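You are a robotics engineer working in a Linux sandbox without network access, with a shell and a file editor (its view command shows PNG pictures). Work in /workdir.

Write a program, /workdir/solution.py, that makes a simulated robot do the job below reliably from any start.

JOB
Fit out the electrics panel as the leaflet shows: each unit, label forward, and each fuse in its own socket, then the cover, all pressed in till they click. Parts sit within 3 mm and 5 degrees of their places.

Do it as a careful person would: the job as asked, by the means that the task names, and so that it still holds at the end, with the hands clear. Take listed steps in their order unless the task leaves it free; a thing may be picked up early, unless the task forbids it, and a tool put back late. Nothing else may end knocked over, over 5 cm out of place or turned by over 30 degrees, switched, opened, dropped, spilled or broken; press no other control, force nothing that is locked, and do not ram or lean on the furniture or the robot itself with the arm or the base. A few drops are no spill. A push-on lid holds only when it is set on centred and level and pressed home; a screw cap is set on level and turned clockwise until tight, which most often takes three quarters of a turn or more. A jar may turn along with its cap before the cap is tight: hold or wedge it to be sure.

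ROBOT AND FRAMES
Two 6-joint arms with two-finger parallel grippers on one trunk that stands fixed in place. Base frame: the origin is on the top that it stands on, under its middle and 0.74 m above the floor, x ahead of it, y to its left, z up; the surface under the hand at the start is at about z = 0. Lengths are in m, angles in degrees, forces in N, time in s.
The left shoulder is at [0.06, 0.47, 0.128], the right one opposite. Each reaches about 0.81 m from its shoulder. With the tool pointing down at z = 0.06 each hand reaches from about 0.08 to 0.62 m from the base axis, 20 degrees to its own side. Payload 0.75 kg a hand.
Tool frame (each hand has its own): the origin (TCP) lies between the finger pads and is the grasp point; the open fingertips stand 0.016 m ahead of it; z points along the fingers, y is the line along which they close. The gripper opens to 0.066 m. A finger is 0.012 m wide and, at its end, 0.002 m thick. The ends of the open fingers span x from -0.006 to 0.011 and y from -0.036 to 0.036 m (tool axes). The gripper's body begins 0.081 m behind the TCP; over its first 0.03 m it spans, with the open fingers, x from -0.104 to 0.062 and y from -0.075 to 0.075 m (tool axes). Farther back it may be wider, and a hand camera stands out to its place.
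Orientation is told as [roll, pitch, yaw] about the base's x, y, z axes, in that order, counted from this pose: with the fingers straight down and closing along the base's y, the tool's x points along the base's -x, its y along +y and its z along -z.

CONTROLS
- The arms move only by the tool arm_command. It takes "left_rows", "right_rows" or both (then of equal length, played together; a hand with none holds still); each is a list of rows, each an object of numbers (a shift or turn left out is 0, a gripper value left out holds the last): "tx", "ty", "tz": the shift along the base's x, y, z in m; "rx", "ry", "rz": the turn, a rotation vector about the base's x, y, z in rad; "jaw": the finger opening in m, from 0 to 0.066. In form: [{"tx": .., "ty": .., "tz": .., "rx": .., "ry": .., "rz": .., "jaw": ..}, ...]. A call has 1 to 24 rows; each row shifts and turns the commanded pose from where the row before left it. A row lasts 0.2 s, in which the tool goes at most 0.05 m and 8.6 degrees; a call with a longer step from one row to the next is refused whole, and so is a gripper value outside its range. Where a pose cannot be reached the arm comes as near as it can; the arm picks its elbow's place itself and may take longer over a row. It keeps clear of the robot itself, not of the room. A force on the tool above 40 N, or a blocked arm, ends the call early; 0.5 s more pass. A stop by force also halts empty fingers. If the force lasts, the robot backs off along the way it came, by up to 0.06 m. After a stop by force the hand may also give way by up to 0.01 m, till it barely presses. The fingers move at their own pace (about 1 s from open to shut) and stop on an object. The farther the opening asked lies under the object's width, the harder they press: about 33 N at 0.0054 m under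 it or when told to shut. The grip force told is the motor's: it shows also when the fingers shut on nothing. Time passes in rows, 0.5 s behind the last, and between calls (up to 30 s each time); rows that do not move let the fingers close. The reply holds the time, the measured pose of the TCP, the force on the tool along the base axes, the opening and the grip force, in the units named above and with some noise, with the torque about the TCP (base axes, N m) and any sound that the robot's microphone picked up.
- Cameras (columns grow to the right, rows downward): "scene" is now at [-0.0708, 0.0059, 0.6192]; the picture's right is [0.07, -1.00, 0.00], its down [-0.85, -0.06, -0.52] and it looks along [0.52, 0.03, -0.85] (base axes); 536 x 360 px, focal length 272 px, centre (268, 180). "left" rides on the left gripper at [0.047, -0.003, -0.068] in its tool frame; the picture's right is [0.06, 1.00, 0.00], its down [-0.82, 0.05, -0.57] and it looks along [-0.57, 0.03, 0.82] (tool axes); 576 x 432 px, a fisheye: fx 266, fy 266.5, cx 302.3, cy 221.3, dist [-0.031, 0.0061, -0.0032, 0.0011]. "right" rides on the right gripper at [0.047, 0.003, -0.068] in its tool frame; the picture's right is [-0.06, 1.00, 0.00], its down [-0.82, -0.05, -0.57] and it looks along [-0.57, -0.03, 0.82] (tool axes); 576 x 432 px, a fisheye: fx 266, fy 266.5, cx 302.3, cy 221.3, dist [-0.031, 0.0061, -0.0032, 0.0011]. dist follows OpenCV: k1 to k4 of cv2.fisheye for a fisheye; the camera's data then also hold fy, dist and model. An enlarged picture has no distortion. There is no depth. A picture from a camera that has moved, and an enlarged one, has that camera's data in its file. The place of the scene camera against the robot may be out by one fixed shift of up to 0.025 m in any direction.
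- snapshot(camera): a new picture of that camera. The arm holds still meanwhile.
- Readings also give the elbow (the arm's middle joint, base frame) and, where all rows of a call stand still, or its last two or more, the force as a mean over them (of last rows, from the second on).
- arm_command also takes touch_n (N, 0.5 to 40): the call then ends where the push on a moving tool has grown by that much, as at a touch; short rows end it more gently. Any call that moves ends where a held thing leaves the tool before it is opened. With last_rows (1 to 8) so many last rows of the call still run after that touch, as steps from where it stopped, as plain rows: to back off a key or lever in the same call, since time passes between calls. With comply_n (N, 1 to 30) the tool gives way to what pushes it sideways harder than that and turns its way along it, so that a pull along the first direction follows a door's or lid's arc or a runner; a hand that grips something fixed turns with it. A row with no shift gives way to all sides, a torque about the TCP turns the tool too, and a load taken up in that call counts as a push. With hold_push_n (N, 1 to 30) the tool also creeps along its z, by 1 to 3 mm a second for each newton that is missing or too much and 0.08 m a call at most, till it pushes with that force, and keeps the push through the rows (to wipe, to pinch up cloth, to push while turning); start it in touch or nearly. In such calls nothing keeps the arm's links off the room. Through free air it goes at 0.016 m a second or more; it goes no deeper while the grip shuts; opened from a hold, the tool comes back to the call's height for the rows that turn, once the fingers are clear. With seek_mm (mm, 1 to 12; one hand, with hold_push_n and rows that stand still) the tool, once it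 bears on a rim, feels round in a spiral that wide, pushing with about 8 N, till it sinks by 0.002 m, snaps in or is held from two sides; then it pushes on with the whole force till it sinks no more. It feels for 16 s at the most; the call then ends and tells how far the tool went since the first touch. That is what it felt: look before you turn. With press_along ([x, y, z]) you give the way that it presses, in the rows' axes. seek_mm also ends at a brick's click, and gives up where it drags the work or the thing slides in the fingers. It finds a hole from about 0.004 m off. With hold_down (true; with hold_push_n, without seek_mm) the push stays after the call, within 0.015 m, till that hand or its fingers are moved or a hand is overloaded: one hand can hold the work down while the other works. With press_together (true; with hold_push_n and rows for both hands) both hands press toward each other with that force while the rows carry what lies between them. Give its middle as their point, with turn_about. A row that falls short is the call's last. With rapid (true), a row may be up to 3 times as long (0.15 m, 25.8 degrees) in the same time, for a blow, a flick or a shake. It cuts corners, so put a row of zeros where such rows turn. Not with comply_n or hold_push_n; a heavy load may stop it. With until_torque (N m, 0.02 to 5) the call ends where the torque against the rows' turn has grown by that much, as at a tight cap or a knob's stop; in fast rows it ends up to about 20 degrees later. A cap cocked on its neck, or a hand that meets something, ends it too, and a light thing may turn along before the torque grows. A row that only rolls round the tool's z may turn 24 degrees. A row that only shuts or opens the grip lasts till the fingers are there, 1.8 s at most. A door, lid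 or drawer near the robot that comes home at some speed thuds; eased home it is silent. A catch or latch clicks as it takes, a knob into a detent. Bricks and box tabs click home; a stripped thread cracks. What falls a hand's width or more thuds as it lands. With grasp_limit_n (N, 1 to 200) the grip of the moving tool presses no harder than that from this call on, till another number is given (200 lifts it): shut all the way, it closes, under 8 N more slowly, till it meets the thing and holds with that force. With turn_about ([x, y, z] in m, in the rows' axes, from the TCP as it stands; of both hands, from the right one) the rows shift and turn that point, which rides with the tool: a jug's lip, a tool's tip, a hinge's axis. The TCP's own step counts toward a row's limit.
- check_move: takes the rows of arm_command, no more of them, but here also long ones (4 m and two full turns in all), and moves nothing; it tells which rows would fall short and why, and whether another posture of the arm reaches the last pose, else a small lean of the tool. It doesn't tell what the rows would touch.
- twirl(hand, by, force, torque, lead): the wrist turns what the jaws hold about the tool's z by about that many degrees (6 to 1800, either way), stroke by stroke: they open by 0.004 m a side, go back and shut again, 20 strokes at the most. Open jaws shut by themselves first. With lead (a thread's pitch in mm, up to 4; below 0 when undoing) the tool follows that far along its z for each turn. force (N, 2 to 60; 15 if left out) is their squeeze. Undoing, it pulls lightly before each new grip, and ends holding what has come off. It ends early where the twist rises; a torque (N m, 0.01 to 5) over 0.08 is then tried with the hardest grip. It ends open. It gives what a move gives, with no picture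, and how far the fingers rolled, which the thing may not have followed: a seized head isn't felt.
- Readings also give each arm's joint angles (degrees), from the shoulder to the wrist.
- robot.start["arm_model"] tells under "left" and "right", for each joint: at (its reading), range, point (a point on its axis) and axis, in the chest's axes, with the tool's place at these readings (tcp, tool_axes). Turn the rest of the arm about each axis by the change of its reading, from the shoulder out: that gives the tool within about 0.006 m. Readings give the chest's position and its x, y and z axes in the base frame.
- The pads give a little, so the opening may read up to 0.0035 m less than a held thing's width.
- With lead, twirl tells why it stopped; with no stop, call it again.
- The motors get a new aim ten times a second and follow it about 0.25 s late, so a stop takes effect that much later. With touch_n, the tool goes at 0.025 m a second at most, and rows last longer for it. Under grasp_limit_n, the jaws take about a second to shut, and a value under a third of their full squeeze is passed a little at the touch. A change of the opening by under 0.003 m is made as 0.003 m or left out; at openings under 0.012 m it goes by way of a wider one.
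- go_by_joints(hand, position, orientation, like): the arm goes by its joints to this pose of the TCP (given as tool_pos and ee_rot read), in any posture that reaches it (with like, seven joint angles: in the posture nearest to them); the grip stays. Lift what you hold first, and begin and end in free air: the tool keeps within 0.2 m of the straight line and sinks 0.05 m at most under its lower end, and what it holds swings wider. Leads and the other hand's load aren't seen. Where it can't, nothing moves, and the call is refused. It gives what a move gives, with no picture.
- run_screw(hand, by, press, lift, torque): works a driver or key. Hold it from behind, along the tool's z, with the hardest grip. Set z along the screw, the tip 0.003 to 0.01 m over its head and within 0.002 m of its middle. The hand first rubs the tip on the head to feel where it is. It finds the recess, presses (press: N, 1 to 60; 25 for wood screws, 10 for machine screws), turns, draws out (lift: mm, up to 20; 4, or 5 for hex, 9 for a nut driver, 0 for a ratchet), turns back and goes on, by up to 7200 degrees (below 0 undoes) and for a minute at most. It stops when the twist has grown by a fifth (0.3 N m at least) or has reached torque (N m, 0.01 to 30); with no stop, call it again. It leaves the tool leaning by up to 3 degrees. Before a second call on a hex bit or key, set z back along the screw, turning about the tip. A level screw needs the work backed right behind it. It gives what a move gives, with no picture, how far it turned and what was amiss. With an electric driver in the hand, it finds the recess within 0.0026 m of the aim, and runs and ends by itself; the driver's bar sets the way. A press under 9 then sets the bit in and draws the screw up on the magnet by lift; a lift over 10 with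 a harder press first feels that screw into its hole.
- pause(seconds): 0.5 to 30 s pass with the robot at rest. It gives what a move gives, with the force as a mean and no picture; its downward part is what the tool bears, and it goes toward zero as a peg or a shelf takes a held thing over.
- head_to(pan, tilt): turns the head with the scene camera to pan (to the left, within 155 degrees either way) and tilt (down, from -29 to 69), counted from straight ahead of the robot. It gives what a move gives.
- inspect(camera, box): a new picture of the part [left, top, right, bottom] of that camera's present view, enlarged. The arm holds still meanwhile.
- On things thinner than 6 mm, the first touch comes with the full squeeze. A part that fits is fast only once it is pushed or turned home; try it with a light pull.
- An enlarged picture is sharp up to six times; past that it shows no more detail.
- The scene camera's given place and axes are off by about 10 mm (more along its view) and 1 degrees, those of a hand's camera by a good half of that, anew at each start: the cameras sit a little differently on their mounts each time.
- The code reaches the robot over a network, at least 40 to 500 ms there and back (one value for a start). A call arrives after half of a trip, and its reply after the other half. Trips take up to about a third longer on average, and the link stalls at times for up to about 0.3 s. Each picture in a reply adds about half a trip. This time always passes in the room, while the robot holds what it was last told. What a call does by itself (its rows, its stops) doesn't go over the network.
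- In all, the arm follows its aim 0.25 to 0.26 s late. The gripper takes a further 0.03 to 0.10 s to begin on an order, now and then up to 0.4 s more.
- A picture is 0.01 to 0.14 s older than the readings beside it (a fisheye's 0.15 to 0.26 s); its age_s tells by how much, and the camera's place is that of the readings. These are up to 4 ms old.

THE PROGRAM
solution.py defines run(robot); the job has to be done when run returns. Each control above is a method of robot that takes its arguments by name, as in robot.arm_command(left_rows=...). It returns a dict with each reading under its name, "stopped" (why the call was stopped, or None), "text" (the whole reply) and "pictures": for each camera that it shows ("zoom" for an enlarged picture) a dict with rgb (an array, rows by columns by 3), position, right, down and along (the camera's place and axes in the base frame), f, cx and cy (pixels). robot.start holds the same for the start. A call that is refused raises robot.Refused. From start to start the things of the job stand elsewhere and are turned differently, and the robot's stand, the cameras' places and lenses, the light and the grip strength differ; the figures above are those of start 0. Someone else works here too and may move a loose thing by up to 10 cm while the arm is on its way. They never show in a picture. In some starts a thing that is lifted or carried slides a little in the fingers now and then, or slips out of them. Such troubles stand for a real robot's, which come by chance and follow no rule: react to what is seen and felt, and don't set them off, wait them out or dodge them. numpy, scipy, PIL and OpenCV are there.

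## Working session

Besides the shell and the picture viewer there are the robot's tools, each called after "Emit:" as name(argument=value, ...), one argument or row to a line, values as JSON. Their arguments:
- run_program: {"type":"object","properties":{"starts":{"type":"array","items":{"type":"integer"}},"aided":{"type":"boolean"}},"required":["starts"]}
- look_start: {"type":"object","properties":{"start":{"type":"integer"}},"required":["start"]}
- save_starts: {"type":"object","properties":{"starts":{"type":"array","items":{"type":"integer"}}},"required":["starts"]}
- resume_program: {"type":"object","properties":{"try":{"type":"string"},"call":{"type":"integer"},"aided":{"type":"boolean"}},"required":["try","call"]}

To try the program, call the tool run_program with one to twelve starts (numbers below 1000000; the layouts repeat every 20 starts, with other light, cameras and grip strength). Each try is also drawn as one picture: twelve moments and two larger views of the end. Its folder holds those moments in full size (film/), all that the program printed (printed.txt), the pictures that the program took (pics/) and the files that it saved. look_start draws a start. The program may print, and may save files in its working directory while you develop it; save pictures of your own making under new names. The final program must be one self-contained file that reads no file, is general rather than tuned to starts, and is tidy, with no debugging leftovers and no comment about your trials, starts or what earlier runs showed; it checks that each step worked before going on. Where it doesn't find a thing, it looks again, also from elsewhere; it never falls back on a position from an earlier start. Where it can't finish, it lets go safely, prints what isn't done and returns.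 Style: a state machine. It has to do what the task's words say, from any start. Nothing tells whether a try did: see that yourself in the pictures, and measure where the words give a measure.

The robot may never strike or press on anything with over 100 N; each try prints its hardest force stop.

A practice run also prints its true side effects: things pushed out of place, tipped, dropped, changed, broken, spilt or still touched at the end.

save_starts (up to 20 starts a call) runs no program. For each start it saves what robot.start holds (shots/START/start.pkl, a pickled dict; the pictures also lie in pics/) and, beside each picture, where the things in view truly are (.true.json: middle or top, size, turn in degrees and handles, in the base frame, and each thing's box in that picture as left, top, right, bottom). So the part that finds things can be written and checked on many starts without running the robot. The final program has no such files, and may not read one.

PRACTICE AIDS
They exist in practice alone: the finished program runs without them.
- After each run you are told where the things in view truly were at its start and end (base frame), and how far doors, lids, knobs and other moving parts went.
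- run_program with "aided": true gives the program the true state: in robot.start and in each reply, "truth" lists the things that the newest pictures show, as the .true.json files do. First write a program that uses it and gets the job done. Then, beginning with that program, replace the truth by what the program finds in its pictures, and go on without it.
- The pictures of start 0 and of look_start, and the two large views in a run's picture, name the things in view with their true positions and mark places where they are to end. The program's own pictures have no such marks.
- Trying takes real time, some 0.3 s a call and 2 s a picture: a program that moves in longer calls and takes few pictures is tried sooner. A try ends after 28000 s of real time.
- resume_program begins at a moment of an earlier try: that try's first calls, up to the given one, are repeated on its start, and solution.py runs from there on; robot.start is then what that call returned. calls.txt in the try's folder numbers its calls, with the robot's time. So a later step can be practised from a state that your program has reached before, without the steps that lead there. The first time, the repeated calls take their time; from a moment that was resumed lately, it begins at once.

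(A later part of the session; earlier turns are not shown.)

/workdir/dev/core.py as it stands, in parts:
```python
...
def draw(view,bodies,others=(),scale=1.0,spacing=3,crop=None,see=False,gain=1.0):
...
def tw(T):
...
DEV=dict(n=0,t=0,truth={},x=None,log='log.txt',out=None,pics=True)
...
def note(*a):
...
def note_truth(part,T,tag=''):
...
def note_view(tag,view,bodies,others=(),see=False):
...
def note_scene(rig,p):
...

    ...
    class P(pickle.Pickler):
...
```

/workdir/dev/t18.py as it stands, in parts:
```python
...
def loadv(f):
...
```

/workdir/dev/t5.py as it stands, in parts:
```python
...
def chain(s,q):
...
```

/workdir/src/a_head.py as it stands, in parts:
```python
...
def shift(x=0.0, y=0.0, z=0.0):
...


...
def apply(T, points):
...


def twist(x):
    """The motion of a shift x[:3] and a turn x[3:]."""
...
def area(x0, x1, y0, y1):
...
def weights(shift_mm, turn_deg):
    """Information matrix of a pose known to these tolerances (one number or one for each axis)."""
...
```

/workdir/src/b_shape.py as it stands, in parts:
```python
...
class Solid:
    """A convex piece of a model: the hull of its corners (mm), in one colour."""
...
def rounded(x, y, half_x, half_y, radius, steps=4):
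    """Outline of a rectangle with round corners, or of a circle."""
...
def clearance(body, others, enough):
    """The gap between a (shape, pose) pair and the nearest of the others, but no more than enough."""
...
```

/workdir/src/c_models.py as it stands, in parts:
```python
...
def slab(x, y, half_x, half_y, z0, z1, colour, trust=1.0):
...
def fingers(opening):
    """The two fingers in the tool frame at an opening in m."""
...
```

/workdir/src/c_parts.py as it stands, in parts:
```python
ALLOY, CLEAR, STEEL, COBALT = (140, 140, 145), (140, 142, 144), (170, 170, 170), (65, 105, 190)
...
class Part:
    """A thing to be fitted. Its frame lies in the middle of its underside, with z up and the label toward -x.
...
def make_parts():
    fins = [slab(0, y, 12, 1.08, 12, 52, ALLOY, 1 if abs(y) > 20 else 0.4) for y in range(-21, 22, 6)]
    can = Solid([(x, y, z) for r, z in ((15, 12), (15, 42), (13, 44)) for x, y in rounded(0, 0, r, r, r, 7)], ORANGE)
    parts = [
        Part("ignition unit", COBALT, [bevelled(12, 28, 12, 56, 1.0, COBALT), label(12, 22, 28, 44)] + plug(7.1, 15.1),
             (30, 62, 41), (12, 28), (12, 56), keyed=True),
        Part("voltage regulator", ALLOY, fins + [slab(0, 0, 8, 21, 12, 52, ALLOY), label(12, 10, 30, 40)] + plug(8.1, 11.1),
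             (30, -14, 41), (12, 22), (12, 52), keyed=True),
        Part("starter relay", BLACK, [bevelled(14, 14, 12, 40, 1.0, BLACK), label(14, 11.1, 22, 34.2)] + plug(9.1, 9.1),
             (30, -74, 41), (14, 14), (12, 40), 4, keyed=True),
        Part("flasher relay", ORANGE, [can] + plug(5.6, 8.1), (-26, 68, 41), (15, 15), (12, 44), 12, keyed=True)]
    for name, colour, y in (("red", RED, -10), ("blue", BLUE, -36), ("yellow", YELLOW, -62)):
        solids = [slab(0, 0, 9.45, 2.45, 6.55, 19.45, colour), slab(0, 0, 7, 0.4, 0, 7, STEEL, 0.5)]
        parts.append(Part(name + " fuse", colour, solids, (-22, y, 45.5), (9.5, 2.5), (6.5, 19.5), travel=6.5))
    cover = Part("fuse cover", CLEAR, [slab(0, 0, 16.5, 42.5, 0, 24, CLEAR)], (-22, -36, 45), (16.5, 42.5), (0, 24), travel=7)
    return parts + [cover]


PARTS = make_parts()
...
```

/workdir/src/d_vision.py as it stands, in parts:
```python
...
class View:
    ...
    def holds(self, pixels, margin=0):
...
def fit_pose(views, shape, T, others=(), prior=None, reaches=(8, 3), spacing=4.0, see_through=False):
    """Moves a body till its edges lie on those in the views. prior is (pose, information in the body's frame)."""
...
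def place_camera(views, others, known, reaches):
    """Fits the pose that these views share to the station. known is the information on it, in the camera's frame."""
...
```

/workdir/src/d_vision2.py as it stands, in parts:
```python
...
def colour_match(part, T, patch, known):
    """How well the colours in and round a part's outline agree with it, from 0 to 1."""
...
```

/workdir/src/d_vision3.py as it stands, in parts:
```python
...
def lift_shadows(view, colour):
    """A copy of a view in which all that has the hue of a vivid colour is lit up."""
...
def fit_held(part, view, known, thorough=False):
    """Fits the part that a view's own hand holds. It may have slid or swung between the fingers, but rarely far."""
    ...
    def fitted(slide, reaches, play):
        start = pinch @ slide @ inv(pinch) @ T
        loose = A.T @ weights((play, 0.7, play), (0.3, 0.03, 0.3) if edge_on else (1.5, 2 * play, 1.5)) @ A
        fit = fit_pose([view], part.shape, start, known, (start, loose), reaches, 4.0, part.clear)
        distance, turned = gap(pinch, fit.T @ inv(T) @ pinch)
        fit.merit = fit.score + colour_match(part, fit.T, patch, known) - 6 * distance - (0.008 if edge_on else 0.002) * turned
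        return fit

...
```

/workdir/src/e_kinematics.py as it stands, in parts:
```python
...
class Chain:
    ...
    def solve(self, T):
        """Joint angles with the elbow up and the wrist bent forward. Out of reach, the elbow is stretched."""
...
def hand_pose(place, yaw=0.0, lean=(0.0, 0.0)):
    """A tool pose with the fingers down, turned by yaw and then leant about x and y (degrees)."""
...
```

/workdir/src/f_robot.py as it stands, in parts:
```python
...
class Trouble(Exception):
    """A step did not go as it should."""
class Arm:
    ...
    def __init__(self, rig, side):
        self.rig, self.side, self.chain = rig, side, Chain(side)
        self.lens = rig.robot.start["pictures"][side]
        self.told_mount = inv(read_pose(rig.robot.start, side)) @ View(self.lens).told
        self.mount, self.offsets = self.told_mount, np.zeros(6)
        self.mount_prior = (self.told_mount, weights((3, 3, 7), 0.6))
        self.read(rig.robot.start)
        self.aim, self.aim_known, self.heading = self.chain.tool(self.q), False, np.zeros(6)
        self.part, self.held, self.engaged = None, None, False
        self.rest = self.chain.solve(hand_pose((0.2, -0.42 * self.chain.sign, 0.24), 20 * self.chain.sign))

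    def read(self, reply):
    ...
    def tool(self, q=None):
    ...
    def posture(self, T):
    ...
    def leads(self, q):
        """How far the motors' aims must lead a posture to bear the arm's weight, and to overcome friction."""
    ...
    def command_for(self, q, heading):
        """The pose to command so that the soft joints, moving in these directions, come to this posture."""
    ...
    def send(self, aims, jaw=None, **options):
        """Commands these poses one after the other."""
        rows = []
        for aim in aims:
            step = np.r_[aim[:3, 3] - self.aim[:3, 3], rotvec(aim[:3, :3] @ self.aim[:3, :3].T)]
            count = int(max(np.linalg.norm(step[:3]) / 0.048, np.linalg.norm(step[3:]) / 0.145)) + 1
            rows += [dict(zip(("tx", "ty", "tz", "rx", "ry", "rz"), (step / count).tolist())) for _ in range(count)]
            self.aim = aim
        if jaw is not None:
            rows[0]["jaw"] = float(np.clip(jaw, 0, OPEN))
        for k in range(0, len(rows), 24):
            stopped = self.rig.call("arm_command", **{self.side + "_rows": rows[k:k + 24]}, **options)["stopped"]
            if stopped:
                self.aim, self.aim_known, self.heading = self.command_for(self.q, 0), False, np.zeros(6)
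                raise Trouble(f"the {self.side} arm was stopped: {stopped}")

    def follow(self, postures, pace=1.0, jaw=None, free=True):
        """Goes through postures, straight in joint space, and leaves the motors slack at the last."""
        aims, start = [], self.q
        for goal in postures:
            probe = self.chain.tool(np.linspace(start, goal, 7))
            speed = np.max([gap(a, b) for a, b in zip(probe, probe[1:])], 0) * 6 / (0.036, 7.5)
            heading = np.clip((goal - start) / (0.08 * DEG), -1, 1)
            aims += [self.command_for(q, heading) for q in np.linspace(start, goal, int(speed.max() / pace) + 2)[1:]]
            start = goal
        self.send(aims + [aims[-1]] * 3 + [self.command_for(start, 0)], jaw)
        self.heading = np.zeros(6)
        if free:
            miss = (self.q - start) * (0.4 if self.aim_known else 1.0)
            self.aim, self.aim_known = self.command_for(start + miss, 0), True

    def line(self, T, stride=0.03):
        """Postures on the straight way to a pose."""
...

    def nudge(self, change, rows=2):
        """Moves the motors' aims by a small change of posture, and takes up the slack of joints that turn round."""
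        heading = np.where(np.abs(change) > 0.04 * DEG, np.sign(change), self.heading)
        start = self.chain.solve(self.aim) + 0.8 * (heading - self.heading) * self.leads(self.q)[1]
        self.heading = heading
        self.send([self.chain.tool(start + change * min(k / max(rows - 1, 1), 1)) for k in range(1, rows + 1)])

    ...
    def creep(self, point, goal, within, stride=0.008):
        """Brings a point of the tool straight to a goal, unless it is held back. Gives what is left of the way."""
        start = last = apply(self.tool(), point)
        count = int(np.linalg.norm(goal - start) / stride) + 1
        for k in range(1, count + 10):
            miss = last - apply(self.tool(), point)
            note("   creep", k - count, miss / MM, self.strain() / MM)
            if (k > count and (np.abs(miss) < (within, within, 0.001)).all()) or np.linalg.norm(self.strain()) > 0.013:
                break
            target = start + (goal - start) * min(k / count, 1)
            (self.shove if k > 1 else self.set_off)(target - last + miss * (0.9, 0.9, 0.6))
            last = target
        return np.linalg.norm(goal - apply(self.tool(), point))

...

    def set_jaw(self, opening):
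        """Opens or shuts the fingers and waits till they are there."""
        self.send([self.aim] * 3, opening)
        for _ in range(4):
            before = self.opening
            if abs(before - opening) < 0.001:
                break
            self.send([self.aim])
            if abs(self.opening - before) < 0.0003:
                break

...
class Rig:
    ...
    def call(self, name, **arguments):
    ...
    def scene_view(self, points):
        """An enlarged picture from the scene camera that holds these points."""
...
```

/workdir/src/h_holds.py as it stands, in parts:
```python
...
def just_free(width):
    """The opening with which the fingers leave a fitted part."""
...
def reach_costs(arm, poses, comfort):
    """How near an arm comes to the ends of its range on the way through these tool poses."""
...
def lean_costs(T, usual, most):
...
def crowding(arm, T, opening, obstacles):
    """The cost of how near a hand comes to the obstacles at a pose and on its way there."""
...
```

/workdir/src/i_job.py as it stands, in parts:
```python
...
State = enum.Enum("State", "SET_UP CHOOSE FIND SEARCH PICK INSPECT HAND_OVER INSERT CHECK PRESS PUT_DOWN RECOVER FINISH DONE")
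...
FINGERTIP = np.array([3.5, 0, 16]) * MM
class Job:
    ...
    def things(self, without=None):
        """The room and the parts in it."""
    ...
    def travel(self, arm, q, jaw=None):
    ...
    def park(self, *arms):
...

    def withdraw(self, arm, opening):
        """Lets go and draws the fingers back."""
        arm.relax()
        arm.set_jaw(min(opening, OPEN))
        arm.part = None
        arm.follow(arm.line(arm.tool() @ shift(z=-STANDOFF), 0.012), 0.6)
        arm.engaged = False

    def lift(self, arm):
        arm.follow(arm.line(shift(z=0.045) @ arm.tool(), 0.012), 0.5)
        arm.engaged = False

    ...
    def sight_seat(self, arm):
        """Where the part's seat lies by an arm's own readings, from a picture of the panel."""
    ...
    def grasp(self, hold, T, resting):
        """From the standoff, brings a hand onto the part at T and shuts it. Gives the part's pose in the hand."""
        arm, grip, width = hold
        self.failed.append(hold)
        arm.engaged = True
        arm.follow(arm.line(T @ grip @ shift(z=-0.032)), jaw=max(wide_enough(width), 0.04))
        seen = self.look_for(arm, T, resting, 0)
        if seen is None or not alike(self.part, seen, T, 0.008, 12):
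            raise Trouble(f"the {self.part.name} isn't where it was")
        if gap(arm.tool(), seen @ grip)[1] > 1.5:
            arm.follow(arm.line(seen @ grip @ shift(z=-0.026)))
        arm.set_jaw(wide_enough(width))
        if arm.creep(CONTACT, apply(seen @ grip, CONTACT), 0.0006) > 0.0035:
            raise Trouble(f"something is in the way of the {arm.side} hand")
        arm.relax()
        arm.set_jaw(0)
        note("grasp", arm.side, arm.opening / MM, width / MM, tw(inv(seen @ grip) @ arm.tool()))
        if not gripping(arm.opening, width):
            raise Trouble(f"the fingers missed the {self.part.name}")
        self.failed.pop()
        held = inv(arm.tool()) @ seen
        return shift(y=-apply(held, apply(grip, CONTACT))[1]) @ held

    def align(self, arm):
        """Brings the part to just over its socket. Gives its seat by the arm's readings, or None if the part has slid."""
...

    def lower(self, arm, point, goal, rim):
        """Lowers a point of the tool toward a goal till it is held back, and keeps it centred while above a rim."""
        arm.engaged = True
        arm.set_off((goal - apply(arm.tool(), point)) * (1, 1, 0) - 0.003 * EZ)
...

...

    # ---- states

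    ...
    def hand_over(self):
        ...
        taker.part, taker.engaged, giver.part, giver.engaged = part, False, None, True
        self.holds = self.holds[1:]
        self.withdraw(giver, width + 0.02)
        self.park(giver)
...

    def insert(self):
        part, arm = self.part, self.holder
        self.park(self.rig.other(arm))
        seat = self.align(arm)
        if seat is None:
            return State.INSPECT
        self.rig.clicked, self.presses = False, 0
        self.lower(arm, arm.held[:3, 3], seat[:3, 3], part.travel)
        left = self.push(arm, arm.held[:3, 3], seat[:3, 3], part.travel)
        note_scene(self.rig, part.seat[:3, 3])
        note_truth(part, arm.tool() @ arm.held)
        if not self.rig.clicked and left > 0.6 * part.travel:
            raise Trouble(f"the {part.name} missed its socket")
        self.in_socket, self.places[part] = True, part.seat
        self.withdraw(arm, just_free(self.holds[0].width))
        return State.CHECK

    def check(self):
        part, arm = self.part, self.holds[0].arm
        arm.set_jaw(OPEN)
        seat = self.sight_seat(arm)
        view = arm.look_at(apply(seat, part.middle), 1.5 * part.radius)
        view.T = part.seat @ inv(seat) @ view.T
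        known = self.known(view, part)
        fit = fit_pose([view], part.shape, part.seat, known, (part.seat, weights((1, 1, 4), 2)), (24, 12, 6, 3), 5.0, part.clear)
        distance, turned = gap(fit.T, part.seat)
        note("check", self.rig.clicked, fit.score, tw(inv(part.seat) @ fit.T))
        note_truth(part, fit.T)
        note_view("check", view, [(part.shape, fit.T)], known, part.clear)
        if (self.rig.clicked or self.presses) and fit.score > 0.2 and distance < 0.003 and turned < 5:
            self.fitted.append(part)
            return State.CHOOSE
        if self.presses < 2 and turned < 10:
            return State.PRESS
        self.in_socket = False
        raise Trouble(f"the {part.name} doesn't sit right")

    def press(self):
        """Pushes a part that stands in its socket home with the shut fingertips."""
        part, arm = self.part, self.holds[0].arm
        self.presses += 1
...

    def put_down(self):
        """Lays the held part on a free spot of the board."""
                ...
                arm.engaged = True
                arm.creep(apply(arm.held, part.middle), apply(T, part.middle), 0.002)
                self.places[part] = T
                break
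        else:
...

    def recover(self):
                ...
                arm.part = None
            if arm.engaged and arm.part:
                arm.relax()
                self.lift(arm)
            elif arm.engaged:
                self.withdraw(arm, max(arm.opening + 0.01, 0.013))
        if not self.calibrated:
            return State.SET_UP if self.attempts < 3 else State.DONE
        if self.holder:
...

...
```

```bash
cd /workdir && cp -r src tmp/src_021 && python - <<'E'
import re
p='src/f_robot.py'; s=open(p).read()
a=s.index('    def nudge(self'); b=s.index('    def set_jaw(self')
s=s[:a]+'''    def creep(self, point, goal, within=0.001, stride=0.007):
        """Brings a point of the tool straight to a goal, unless it is held back. Gives what is left of the way."""
        start = last = apply(self.tool(), point)
        count = int(np.linalg.norm(goal - start) / stride) + 1
        change = self.posture(shift(*(goal - start) / count) @ self.tool()) - self.q
        slack = 0.8 * np.sign(change) * (np.abs(change) > 0.04 * DEG)
        self.send([self.chain.tool(self.chain.solve(self.aim) + slack * self.leads(self.q)[1] + k * change) for k in (0.5, 1)])
        for k in range(1, count + 7):
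            target = start + (goal - start) * min(k / count, 1)
            miss = target - apply(self.tool(), point)
            strain = (self.aim - self.command_for(self.q, slack))[:3, 3]
            note("   creep", k - count, miss / MM, strain / MM)
            if (k >= count and (np.abs(miss) < (within, within, 0.0012)).all()) or np.linalg.norm(strain) > 0.013:
                break
            step = (goal - start) / count * (k < count) + miss * (0.8, 0.8, 0.65)
            self.send([shift(*step @ self.rig.base[:3, :3]) @ self.aim])
        return np.linalg.norm(goal - apply(self.tool(), point))

    def press(self, force, seek_mm=None):
        """Presses straight down, and with seek_mm first feels round for a hole."""
        options = {self.side + "_rows": [{}] * 2, "seek_mm": seek_mm} if seek_mm else {self.side + "_rows": [{}] * 16}
        reply = self.rig.call("arm_command", hold_push_n=force, press_along=[0, 0, -1], **options)
        note("   pressed", self.force, [l[:200] for l in reply["text"].split("\\n") if "went" in l])
        self.forget_aim()

    def forget_aim(self):
        self.aim, self.aim_known = self.command_for(self.q, 0), False

    def relax(self):
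        """Takes all push off the motors."""
        self.send([self.command_for(self.q, 0)] * 2)

'''+s[b:]
s=s.replace("start = last = apply(self.tool(), point)\n        count = int(np.linalg.norm(goal - start) / stride) + 1\n        change","start = apply(self.tool(), point)\n        count = int(np.linalg.norm(goal - start) / stride) + 1\n        change")
s=s.replace("self.aim, self.aim_known, self.heading = self.chain.tool(self.q), False, np.zeros(6)","self.aim, self.aim_known = self.chain.tool(self.q), False")
s=s.replace("self.aim, self.aim_known, self.heading = self.command_for(self.q, 0), False, np.zeros(6)\n","self.forget_aim()\n")
s=s.replace('''        self.heading = np.zeros(6)
        if free:
            miss = (self.q - start) * (0.4 if self.aim_known else 1.0)
            self.aim, self.aim_known = self.command_for(start + miss, 0), True
''','''        miss = (self.q - start) * (0.4 if self.aim_known else 1.0)
        self.aim, self.aim_known = self.command_for(start + miss, 0), True
''').replace("pace=1.0, jaw=None, free=True","pace=1.0, jaw=None")
open(p,'w').write(s)

p='src/c_parts.py'; s=open(p).read()
s=s.replace('''        parts.append(Part(name + " fuse", colour, solids, (-22, y, 45.5), (9.5, 2.5), (6.5, 19.5), travel=6.5))
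''','''        parts.append(Part(name + " fuse", colour, solids, (-22, y, 45.5), (9.5, 2.5), (6.5, 19.5), travel=6.5))
        # Seen edge on, only the short edges tell where along its length a fuse is.
        edges = parts[-1].shape.edges
        edges[np.abs(edges[:, 1] - edges[:, 4]) > 0.004, 12] = 3
''')
open(p,'w').write(s)
E
grep -n "heading\|free=" src/*.py | cut -c1-150; cat dev/t21.py dev/t18.py
```

```text
src/d_vision2.py:112:        tilt, heading = np.arccos(1 - (2 * k + 1) / 360), k * 2.39996 % (2 * np.pi)
src/d_vision2.py:113:        if heading > np.pi and not part.keyed:
src/d_vision2.py:115:        T = shift(z=distance) @ spin(1, tilt) @ spin(2, heading) @ shift(*-part.middle)
src/e_kinematics.py:55:        heading, out = np.arctan2(wrist[..., 1], wrist[..., 0]), np.hypot(wrist[..., 0], wrist[..., 1])
src/e_kinematics.py:58:        R = spin(1, -lean - bend) @ spin(2, -heading) @ T
src/e_kinematics.py:59:        return self.signs * np.stack([heading, lean - CRANK, bend + CRANK, np.arctan2(R[..., 1, 2], R[..., 0, 2]),
src/f_robot.py:63:    def command_for(self, q, heading):
src/f_robot.py:66:        return self.chain.tool(q + weight + heading * friction)
src/f_robot.py:90:            heading = np.clip((goal - start) / (0.08 * DEG), -1, 1)
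src/f_robot.py:91:            aims += [self.command_for(q, heading) for q in np.linspace(start, goal, int(speed.max() / pace) + 2)[1:]]
# holds under slides
from t18 import *
import glob,io
from multiprocessing import Pool
cv2.setNumThreads(1)
class A: pass
def one(f):
    DEV['out']=io.StringIO(); v=loadv(f); e=v.e; n=int(f.split('/')[-1][:3]); T=e['poses'][0]
    x=e['x']; tr={k:t for k,t in e['truth'].items() if t['n']>=n-1}
    c=[(np.linalg.norm(np.array(tr[p.name]['centre'])-(x,0,0)-apply(T,p.middle)),k) for k,p in enumerate(PARTS) if p.name in tr]
    part=PARTS[min(c)[1]]; t=tr[part.name]; tool=e['arm'][0]
    a=v.arm=A();
    if part.stands and '018' in f:
        r=pickle.load(open(f[:-12]+('167' if n<300 else '377')+'_hold.pkl','rb')); T=tool@inv(r['arm'][0])@r['poses'][0]
    a.tool=lambda:tool; pinch=tool@shift(*CONTACT); out=[]; rs=np.random.default_rng(n); t0=time.time()
    for k in range(4):
        d=rs.normal(0,1,3)*(3*MM,3*MM,7*DEG*(k>2))*(k>0)
        a.held=inv(tool)@pinch@twist([d[0],0,d[1],0,d[2],0])@inv(pinch)@T
        fit=fit_held(part,v,FIXTURES+v.hand)
        err=apply(fit.T,part.middle)-(np.array(t['centre'])-(x,0,0))
        out.append('%.2f %4.1f %4.1f %5.1f'%(fit.merit,np.hypot(*err[:2])/MM,err[2]/MM,angle(fit.T[:3,2],EZ)-t['tilt']))
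    return '%s %-8s %.1fs | '%(f[5:8]+f[-13:-9],part.name[:8],(time.time()-t0)/4)+' | '.join(out)
fs=[f for g in sys.argv[2:] for f in sorted(glob.glob('runs/%s_*/dbg/*_hold.pkl'%g))][::int(sys.argv[1])]
with Pool(2) as P: print('\n'.join(P.map(one,fs,1)))
from core import *
def loadv(f):
    e=pickle.load(open(f,'rb'))
    v=View(dict(rgb=e['rgb'],f=e['f'],cx=e['centre'][0]+.5,cy=e['centre'][1]+.5,right=EX,down=EY,along=EZ,position=EX))
    v.T,v.cast,v.e=e['T'],e['cast'],e
    v.hand=[(fingers(e['arm'][1]),e['arm'][0])] if e['arm'] else []
    return v
if __name__=='__main__':
  DEV['out']=sys.stdout
  part=PARTS[4]
  for n in (595,597,608,619):
    v=loadv('runs/014_start0/dbg/%d_look.pkl'%n); t=time.time()
    fits=search_part(part,v,apply(STANDS[0],part.middle),FIXTURES+v.hand,[STANDS[0]])
    print(n,time.time()-t)
    for f in fits[:4]: print('   %.2f %.2f'%(f.merit,f.score),tw(inv(STANDS[0])@nearest_twin(part,f.T,STANDS[0])))
```

```bash
cd /workdir && cat > dev/t24.py <<'E'
# edge-on fuse holds: start from near truth, with simulated slides
from t18 import *
import glob,io
from multiprocessing import Pool
cv2.setNumThreads(1)
class A: pass
def one(f):
    DEV['out']=io.StringIO(); v=loadv(f); e=v.e; n=int(f.split('/')[-1][:3]); T=e['poses'][0]
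    x=e['x']; tr={k:t for k,t in e['truth'].items() if t['n']>=n-1}
    c=[(np.linalg.norm(np.array(tr[p.name]['centre'])-(x,0,0)-apply(T,p.middle)),k) for k,p in enumerate(PARTS) if p.name in tr]
    if not c: return None
    part=PARTS[min(c)[1]]; t=tr[part.name]; tool=e['arm'][0]
    if not part.stands or min(c)[0]>0.015: return None
    centre=np.array(t['centre'])-(x,0,0); T=shift(*centre-apply(T,part.middle))@T
    T=shift(*-tool[:3,1]*apply(inv(tool),centre)[1])@T
    a=v.arm=A(); a.tool=lambda:tool; pinch=tool@shift(*CONTACT); out=[]; rs=np.random.default_rng(n); t0=time.time(); errs=[]
    for k in range(3):
        d=rs.normal(0,1,3)*(2.5*MM,2.5*MM,0)*(k>0)
        a.held=inv(tool)@pinch@twist([d[0],0,d[1],0,d[2],0])@inv(pinch)@T
        fit=fit_held(part,v,FIXTURES+v.hand)
        err=(apply(fit.T,part.middle)-centre)@tool[:3,:3]/MM; errs.append(err)
        out.append('%.2f %4.1f %4.1f'%(fit.merit,err[0],err[2]))
    return '%s %-8s | '%(f[5:8]+f[-13:-9],part.name[:8])+' | '.join(out),errs
fs=[f for g in sys.argv[2:] for f in sorted(glob.glob('runs/%s_*/dbg/*_hold.pkl'%g))][::int(sys.argv[1])]
with Pool(2) as P: R=[r for r in P.map(one,fs,1) if r]
E=np.array([r[1] for r in R])
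for r in R:
    if np.abs(np.array(r[1])[:,[0,2]]).max()>2.5: print(r[0])
print(len(R),'median',np.median(E[:,0],0),'n>2.5:',(np.abs(E[...,[0,2]]).max(2)>2.5).sum(0))
E
export OMP_NUM_THREADS=1 OPENBLAS_NUM_THREADS=1; PYTHONPATH=dev python dev/t24.py 1 019 020 021
```

```text
Traceback (most recent call last):
  File "/workdir/dev/t24.py", line 2, in <module>
    from t18 import *
  File "/workdir/dev/t18.py", line 1, in <module>
    from core import *
  File "/workdir/dev/core.py", line 3, in <module>
    exec(compile(open(_f).read(),_f,'exec'))
    ~~~~^^^^^^^^^^^^^^^^^^^^^^^^^^^^^^^^^^^^
  File "/workdir/src/a_head.py", line 13, in <module>
    import cv2
ModuleNotFoundError: No module named 'cv2'
```

```bash
cd /workdir && export OMP_NUM_THREADS=1 OPENBLAS_NUM_THREADS=1; time python dev/t24.py 1 019 020 021
```

```text
019/064 red fuse | 0.75 -0.1 -0.3 | 0.68 -0.4  0.5 | 0.74  1.7 -6.5
019/131 blue fus | 1.08 -3.8  3.6 | 1.09 -0.8  2.5 | 1.09 -0.8  2.5
019/191 yellow f | 0.91  1.2 -5.7 | 0.90 -0.7  0.6 | 0.90 -0.7  0.7
019/213 yellow f | 0.90  1.0 -4.7 | 0.87 -0.4  0.5 | 0.80 -0.5  0.7
019/241 yellow f | 1.04 -1.1  3.1 | 1.09 -1.1  3.1 | 1.03 -1.1  3.1
019/243 yellow f | 0.89  0.8 -4.5 | 0.80 -3.1  4.6 | 0.84 -0.7  0.9
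019/277 yellow f | 0.91  0.9 -5.9 | 0.92 -1.2  0.8 | 0.92 -1.1  0.7
019/279 yellow f | 1.02 -0.1  0.7 | 0.99 -1.4  2.6 | 1.03 -1.4  2.6
019/281 yellow f | 0.87 -0.4  1.6 | 0.88 -0.3  1.6 | 0.93  1.7 -5.0
019/288 yellow f | 0.92  1.6 -5.3 | 0.87 -0.5  1.5 | 0.93  1.6 -5.3
019/348 yellow f | 1.21 -0.6  2.9 | 1.17 -0.6  2.8 | 1.07 -1.1  3.7
019/350 yellow f | 1.15 -0.3  3.2 | 1.21 -0.7  3.8 | 1.15 -0.3  3.1
019/362 yellow f | 1.19 -0.5  3.4 | 1.14 -1.1  4.4 | 1.06  1.0  0.7
019/364 yellow f | 1.13 -0.0  4.7 | 1.14  1.1  2.8 | 0.84 -0.4  3.3
019/400 yellow f | 0.79 -0.7  3.0 | 0.63 -1.5  5.3 | 0.67 -2.4  7.6
019/401 yellow f | 0.75 -0.7  3.1 | 0.72 -2.0  6.4 | 0.70 -1.7  5.7
019/403 yellow f | 0.77 -0.8  1.7 | 0.89  0.3  2.4 | 0.73 -0.3  3.5
019/435 yellow f | 1.34  0.4 -2.3 | 1.35  0.6 -2.8 | 0.14 -14.2 37.4
019/441 yellow f | 1.10  0.7 -2.6 | 1.01  0.0 -2.1 | 1.13  0.6 -2.7
019/468 yellow f | 1.28  0.5 -2.7 | 1.28  0.5 -2.8 | 1.30  0.4 -2.4
019/471 yellow f | 1.18  0.8 -2.7 | 1.26  0.7 -2.6 | 1.22  0.7 -2.6
019/496 yellow f | 1.33 -1.9 -1.7 | 1.33  1.4 -2.7 | 1.30 -0.4 -1.7
020/201 yellow f | 0.92  1.4 -5.4 | 0.86 -0.2  0.1 | 0.87 -0.1 -0.2
021/246 yellow f | 0.88  1.3 -4.8 | 0.84 -0.8  2.1 | 0.85 -0.4  1.1
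71 median [ 0.16 -0.75 -0.44] n>2.5: [18 13 14]
real	0m59.783s
user	1m48.356s
sys	0m1.866s
```

```bash
cd /workdir && cat > dev/t25.py <<'E'
from t18 import *
class A: pass
DEV['out']=sys.stdout
ims=[]
for f in sys.argv[1:]:
    v=loadv('runs/%s_start0/dbg/%s_hold.pkl'%tuple(f.split('/'))); e=v.e; T=e['poses'][0]; x=e['x']
    c=[(np.linalg.norm(np.array(e['truth'][p.name]['centre'])-(x,0,0)-apply(T,p.middle)),k) for k,p in enumerate(PARTS)]
    part=PARTS[min(c)[1]]; tool=e['arm'][0]
    centre=np.array(e['truth'][part.name]['centre'])-(x,0,0); T=shift(*centre-apply(T,part.middle))@T
    T=shift(*-tool[:3,1]*apply(inv(tool),centre)[1])@T
    a=v.arm=A(); a.tool=lambda:tool; a.held=inv(tool)@T
    fit=fit_held(part,v,FIXTURES+v.hand); print(fit.score,fit.merit,tw(inv(T)@fit.T))
    w=lift_shadows(v,part.colour)
    ims.append(np.vstack([draw(w,[(part.shape,P)],v.hand,scale=500/v.size[0],spacing=8) for P in (T,fit.T)]))
cv2.imwrite('tmp/m.jpg',np.hstack(ims))
E
python dev/t25.py 020/201 019/131 019/241 019/350
```

```text
  0    slid? (0.90 0.86 0.51 0.63 0.47 0.92 0.68 0.75 0.72 0.68)
0.32701219614179367 0.9225881119197954 [-1.36  0.17  5.43  0.06  0.   -0.02]
  0    slid? (1.03 0.97 0.63 0.68 0.80 1.03 0.63 1.08 0.85 0.69)
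0.4391899233553301 1.0836133758709088 [-5.09 -0.04 -4.18  0.04 14.    0.18]
  0    slid? (0.97 1.04 0.61 0.64 0.84 0.68 0.77 0.79 0.97 0.87)
0.3638225377798473 1.0420769367266691 [ 1.09 -0.06 -3.1   0.13  0.    0.  ]
  0    slid? (0.58 1.15 0.42 0.01 1.12 0.27 0.33 0.69 0.86 0.66)
0.5337691436347772 1.1544575273213677 [-0.54  0.38  3.2  -0.29  0.23 -0.05]
```

View /workdir/tmp/m.jpg

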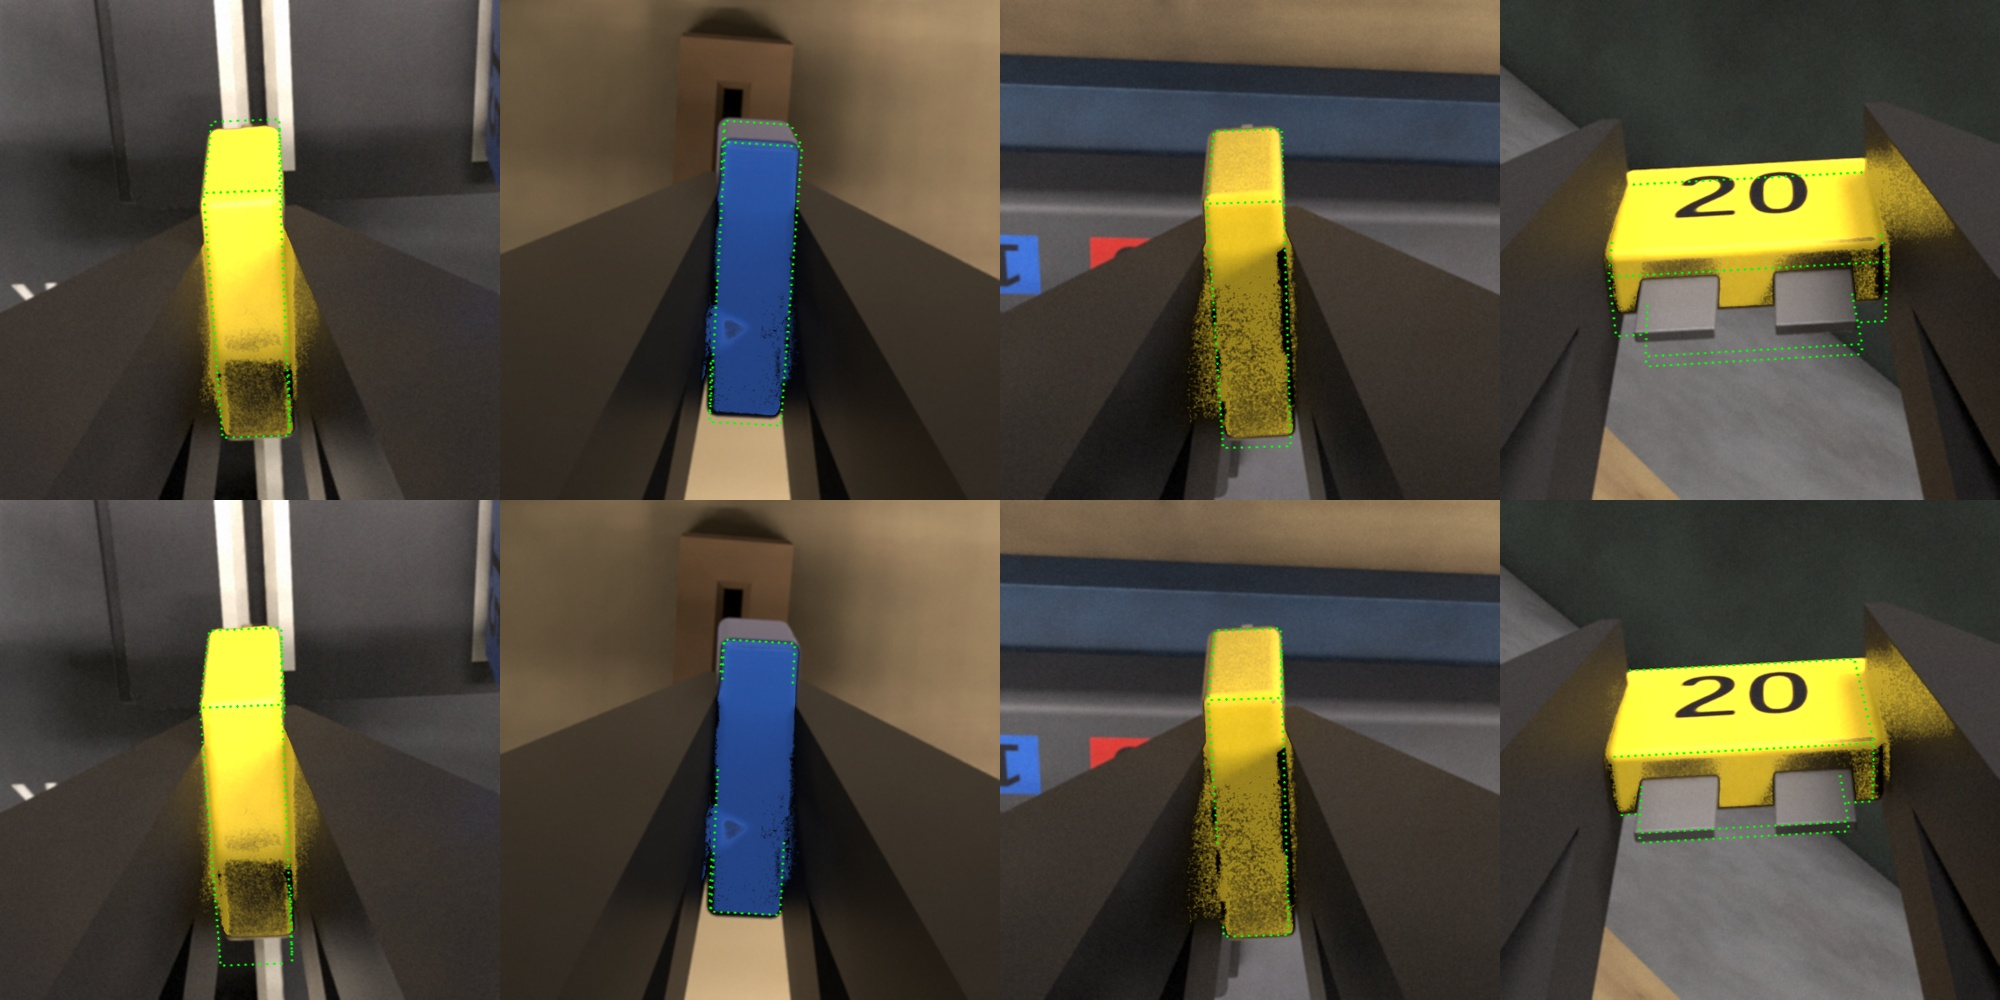

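```bash
cd /workdir && python - <<'E'
p='src/c_parts.py'; s=open(p).read()
s=s.replace('''        solids = [slab(0, 0, 9.45, 2.45, 6.55, 19.45, colour), slab(0, 0, 7, 0.4, 0, 7, STEEL, 0.5)]
''','''        body = Solid([(x, y, z) for x, z in rounded(0, 13, 9.5, 6.5, 0.9, 3) for y in (-2.5, 2.5)], colour)
        solids = [body, slab(0, 0, 7, 0.4, 0, 7, STEEL, 0.5)]
''')
open(p,'w').write(s)
p='src/d_vision3.py'; s=open(p).read()
s=s.replace("fit.merit = fit.score + colour_match(part, fit.T, patch, known) - 6 * distance - (0.008 if edge_on else 0.002) * turned","fit.merit = fit.score + colour_match(part, fit.T, patch, known) - (6 * distance + 0.002 * turned) * (3 if edge_on else 1)")
open(p,'w').write(s)
E
export OMP_NUM_THREADS=1 OPENBLAS_NUM_THREADS=1; time python dev/t24.py 1 019 020 021;python dev/t25.py 020/201 019/131 019/241 019/350
```

```text
019/131 blue fus | 1.07 -1.6  0.7 | 1.07 -3.5  3.2 | 1.08 -1.7  0.7
019/133 blue fus | 0.96 -0.1 -0.2 | 0.83 -1.9  4.1 | 0.84 -0.1 -0.2
019/281 yellow f | 0.97 -0.1  0.8 | 0.51  6.5 -1.1 | 0.95 -0.1  0.7
019/284 yellow f | 0.88  2.1 -3.9 | 0.85 -1.1  0.8 | 0.89 -1.1  0.8
019/348 yellow f | 1.17 -0.5  2.5 | 1.13 -0.5  2.5 | 1.06 -1.5  4.3
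019/350 yellow f | 1.14 -2.0  6.1 | 1.16 -1.3  4.9 | 1.14 -1.6  5.4
019/362 yellow f | 1.13 -0.8  4.0 | 1.14 -0.8  3.9 | 1.03  1.2  0.3
019/364 yellow f | 1.15 -0.2  5.0 | 1.16  1.0  2.9 | 0.86 -0.4  3.4
019/397 yellow f | 0.69 -2.4  2.3 | 0.71  1.3 -2.9 | 0.65 -2.4  2.4
019/400 yellow f | 0.82  0.2  1.3 | 0.66 -1.3  5.2 | 0.71  0.2  1.3
019/401 yellow f | 0.83  0.2  1.4 | 0.66 -1.1  4.8 | 0.76  0.2  1.4
019/423 yellow f | 1.52  1.1 -0.5 | 1.53  0.7  0.2 | 1.26 -3.2  7.5
019/435 yellow f | 1.44 -0.0 -1.6 | 1.47 -0.0 -1.6 | 0.14  4.4 -3.5
019/454 yellow f | 1.38 -1.2  2.7 | 1.43 -1.2  2.7 | 1.39 -1.2  2.8
019/457 yellow f | 1.36 -0.1 -0.6 | 1.41 -0.1 -0.7 | 1.43 -2.9  0.6
019/460 yellow f | 1.42 -1.4  3.3 | 1.41 -1.4  3.3 | 1.41 -1.4  3.3
019/473 yellow f | 1.46 -3.5  0.3 | 1.47 -3.2  0.3 | 1.43 -0.1 -0.8
019/496 yellow f | 1.40 -2.7 -0.2 | 1.41 -2.7 -0.2 | 1.39 -2.7 -0.2
019/529 yellow f | 1.38 -3.3  0.6 | 1.41 -3.1  0.8 | 1.41  0.1 -0.6
021/188 yellow f | 0.95 -0.6  0.2 | 0.60 -2.2  4.8 | 0.93 -0.6  0.2
71 median [-0.18 -0.48  0.13] n>2.5: [ 9 15  9]
  0    slid? (0.91 0.93 0.51 0.68 0.41 0.82 0.64 0.79 0.78 0.70)
0.3365443066428974 0.9275690841206765 [ 0.41  0.   -0.16 -0.17 -0.    0.43]
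  0    slid? (1.01 0.99 0.63 0.64 0.80 1.07 0.71 0.98 0.74 0.78)
0.32138838554166027 1.0678772743014942 [-1.42  0.07 -1.07 -0.06  0.    0.08]
  0    slid? (0.92 1.06 0.54 0.72 0.63 0.71 0.82 0.91 1.04 0.84)
0.36464918443879124 1.0607158810845654 [ 0.21 -0.29 -1.24 -0.35 -0.01  0.3 ]
  0    slid? (0.63 1.14 0.35 -0.01 1.10 0.22 0.35 0.63 0.85 0.62)
0.593112221197104 1.1369544085805086 [-0.03  2.36  6.06  1.07  0.89 -0.64]
real	0m58.207s
user	1m38.566s
sys	0m1.748s
```

```bash
cd /workdir && python - <<'E'
p='src/i_job.py'; s=open(p).read()
a=s.index('    def lower(self'); b=s.index('    # ---- states')
s=s[:a]+s[b:]
a=s.index('    def withdraw(self'); b=s.index('    def lift(self')
s=s[:a]+'''    def withdraw(self, arm, opening):
        """Lets go and draws the fingers back."""
        arm.set_jaw(min(opening, OPEN))
        arm.part = None
        arm.follow(arm.line(arm.tool() @ shift(z=-STANDOFF), 0.012), 0.6)
        arm.engaged = False

'''+s[b:]
a=s.index('    def insert(self'); b=s.index('    def put_down(self')
s=s[:a]+'''    def insert(self):
        part, arm, width = self.part, self.holder, self.holds[0].width
        self.park(self.rig.other(arm))
        seat = self.align(arm)
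        if seat is None:
            raise Trouble(f"the {part.name} has slid in the fingers")
        self.rig.clicked, self.presses, arm.engaged = False, 0, True
        arm.creep(arm.held[:3, 3], apply(seat, EZ * (part.travel + 0.002)))
        for force, seek_mm in ((22, 4), (30, None)):
            arm.press(force, seek_mm)
            height = (arm.tool() @ arm.held - seat)[2, 3]
            note("   in?", self.rig.clicked, tw(inv(seat) @ arm.tool() @ arm.held))
            if self.rig.clicked or height > part.travel - 0.001:
                break
        note_scene(self.rig, part.seat[:3, 3])
        note_truth(part, arm.tool() @ arm.held)
        if not self.rig.clicked and height > 0.6 * part.travel:
            raise Trouble(f"the {part.name} missed its socket")
        self.in_socket, self.places[part] = True, part.seat
        openings = [width + extra for extra in (0.02, 0.015, 0.011)
                    if clearance((fingers(width + extra), part.seat @ inv(arm.held)), self.things(part), 0.003) >= 0.003]
        self.withdraw(arm, max(openings + [just_free(width)]))
        return State.CHECK

    def check(self):
        part = self.part
        self.park(*self.rig.arms)
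        view = self.rig.scene_view(np.add(area(-0.06, 0.06, -0.11, 0.11), 0.04 * EZ))
        view.T = place_camera([view], self.known(view, None)[len(FIXTURES):], weights(3, 0.3), (8, 4, 2)).T
        fits = {}
        for other in self.fitted + [part]:
            known = self.known(view, other)
            fits[other] = max((fit_pose([view], other.shape, other.seat @ shift(z=z), known, (other.seat, weights((0.5, 0.5, 8), 2)), (6, 3, 2), 3.0, other.clear)
                               for z in np.arange(0, other.travel + 0.002, 0.003)), key=lambda fit: fit.score)
            note("check", other.name, fits[other].score, fits[other].count, tw(inv(other.seat) @ fits[other].T))
            note_truth(other, fits[other].T)
        note_view("check", view, [(other.shape, fit.T) for other, fit in fits.items()], FIXTURES)
        fit = fits[part]
        distance, turned = gap(fit.T, part.seat)
        if (self.rig.clicked or self.presses) and fit.score > 0.2 and distance < 0.0025 and turned < 5:
            self.fitted.append(part)
            return State.CHOOSE
        if self.presses < 2 and turned < 10:
            return State.PRESS
        self.in_socket = False
        raise Trouble(f"the {part.name} doesn't sit right")

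    def press(self):
        """Pushes a part that stands in its socket home with the shut fingertips."""
        part, arm = self.part, self.rig.arms[int(self.part.seat[1, 3] < 0)]
        self.presses += 1
        top = EZ * part.shape.high[2]
        poses = np.array([hand_pose(apply(part.seat, top), yaw, (lean, 0)) @ shift(*-FINGERTIP)
                          for yaw in range(0, 360, 15) for lean in (0, 15 * arm.chain.sign)])
        costs = reach_costs(arm, [poses, shift(z=HOVER) @ poses], 15) + lean_costs(poses, 25, 50) + np.abs(arm.posture(poses) - arm.q).mean(1)
        T = poses[np.argmin([cost + crowding(arm, T, 0, self.things(part)) for T, cost in zip(poses, costs)])]
        self.travel(arm, arm.posture(shift(z=part.travel + 0.015) @ T), OPEN)
        goal = apply(self.sight_seat(arm), top)
        arm.set_jaw(0)
        arm.engaged = True
        arm.creep(FINGERTIP, goal + EZ * (0.6 * part.travel))
        arm.press(26)
        note("   pressed to", (apply(arm.tool(), FINGERTIP) - goal) / MM)
        self.withdraw(arm, 0)
        return State.CHECK

'''+s[b:]
s=s.replace('''        self.holds = self.holds[1:]
        self.withdraw(giver''','''        self.holds = self.holds[1:]
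        self.withdraw(giver''')
s=s.replace('''                arm.creep(apply(arm.held, part.middle), apply(T, part.middle), 0.002)
''','''                arm.creep(apply(arm.held, part.middle), apply(T, part.middle), 0.002)
                arm.relax()
''')
s=s.replace('''            if arm.engaged and arm.part:
                arm.relax()
                self.lift(arm)
            elif arm.engaged:
                self.withdraw(arm, max(arm.opening + 0.01, 0.013))
''','''            if arm.engaged:
                arm.relax()
                self.lift(arm) if arm.part else self.withdraw(arm, max(arm.opening + 0.01, 0.013))
''')
s=s.replace("apply(seen @ grip, CONTACT), 0.0006) > 0.0035","apply(seen @ grip, CONTACT)) > 0.004")
open(p,'w').write(s)
E
echo > tmp/cfg.py
```

```text
(no output)
```

Emit:
run_program(
  starts=[1,4],
  aided=true,
)

```text
start 1: the program ran to its end; ended at 767 s after 408 calls; force stops 0; side effects: none; picture: runs/022_start1/film.png
truly, at the start (base frame, m): ignition unit middle [0.269, -0.163, 0.026], turned 40.0 degrees; voltage regulator middle [0.271, 0.228, 0.026], turned -6.0 degrees; starter relay middle [0.325, 0.268, 0.028], turned 20.0 degrees; flasher relay middle [0.135, -0.121, 0.029], turned -76.0 degrees; red fuse middle [0.164, -0.16, 0.029], turned -90.0 degrees; blue fuse middle [0.229, 0.165, 0.029], turned -90.0 degrees; yellow fuse middle [0.164, -0.205, 0.029], turned -90.0 degrees; fuse cover middle [0.133, -0.028, 0.026], turned 92.0 degrees; electrics panel middle [0.245, 0.0, 0.034], turned -90.0 degrees; electrics board middle [0.244, 0.0, 0.014], turned -90.0 degrees; electrics leaflet middle [0.514, -0.059, 0.133], turned -91.0 degrees
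truly, at the end (base frame, m): ignition unit middle [0.274, 0.062, 0.069], turned -90.0 degrees; voltage regulator middle [0.274, -0.014, 0.067], turned -89.0 degrees; starter relay middle [0.274, -0.074, 0.061], turned -90.0 degrees; flasher relay middle [0.218, 0.068, 0.063], turned -90.0 degrees; red fuse middle [0.222, -0.01, 0.055], turned -90.0 degrees; blue fuse middle [0.223, -0.036, 0.055], turned -90.0 degrees; yellow fuse middle [0.223, -0.062, 0.055], turned -89.0 degrees; fuse cover middle [0.222, -0.036, 0.057], turned 90.0 degrees
All parts are in.

start 4: the program ran to its end; ended at 870 s after 406 calls; force stops 1, the hardest at 40 N; side effects: none; picture: runs/022_start4/film.png
truly, at the start (base frame, m): ignition unit middle [0.274, -0.224, 0.042], turned 123.0 degrees; voltage regulator middle [0.417, 0.062, 0.026], turned -163.0 degrees; starter relay middle [0.282, 0.329, 0.014], turned 145.0 degrees; flasher relay middle [0.186, -0.055, 0.029], turned 171.0 degrees; red fuse middle [0.214, -0.16, 0.029], turned -90.0 degrees; blue fuse middle [0.279, 0.165, 0.029], turned -90.0 degrees; yellow fuse middle [0.214, -0.205, 0.029], turned -90.0 degrees; fuse cover middle [0.156, 0.197, 0.026], turned -107.0 degrees; electrics panel middle [0.295, 0.0, 0.034], turned -90.0 degrees; electrics board middle [0.294, 0.0, 0.014], turned -90.0 degrees; electrics leaflet middle [0.577, 0.027, 0.133], turned -90.0 degrees
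truly, at the end (base frame, m): ignition unit middle [0.325, 0.063, 0.069], turned -90.0 degrees; voltage regulator middle [0.325, -0.013, 0.067], turned -89.0 degrees; starter relay middle [0.326, -0.073, 0.061], turned -90.0 degrees; flasher relay middle [0.269, 0.069, 0.063], turned -90.0 degrees; red fuse middle [0.274, -0.009, 0.055], turned -90.0 degrees; blue fuse middle [0.273, -0.035, 0.055], turned -90.0 degrees; yellow fuse middle [0.274, -0.061, 0.055], turned -90.0 degrees; fuse cover middle [0.273, -0.035, 0.057], turned -90.0 degrees
insert: the right arm was stopped: stopped in row 1 (right hand): the force on the tool passed its limit at 40 N (the readings are from after the stop); the commanded pose is now the measured one
All parts are in.
```

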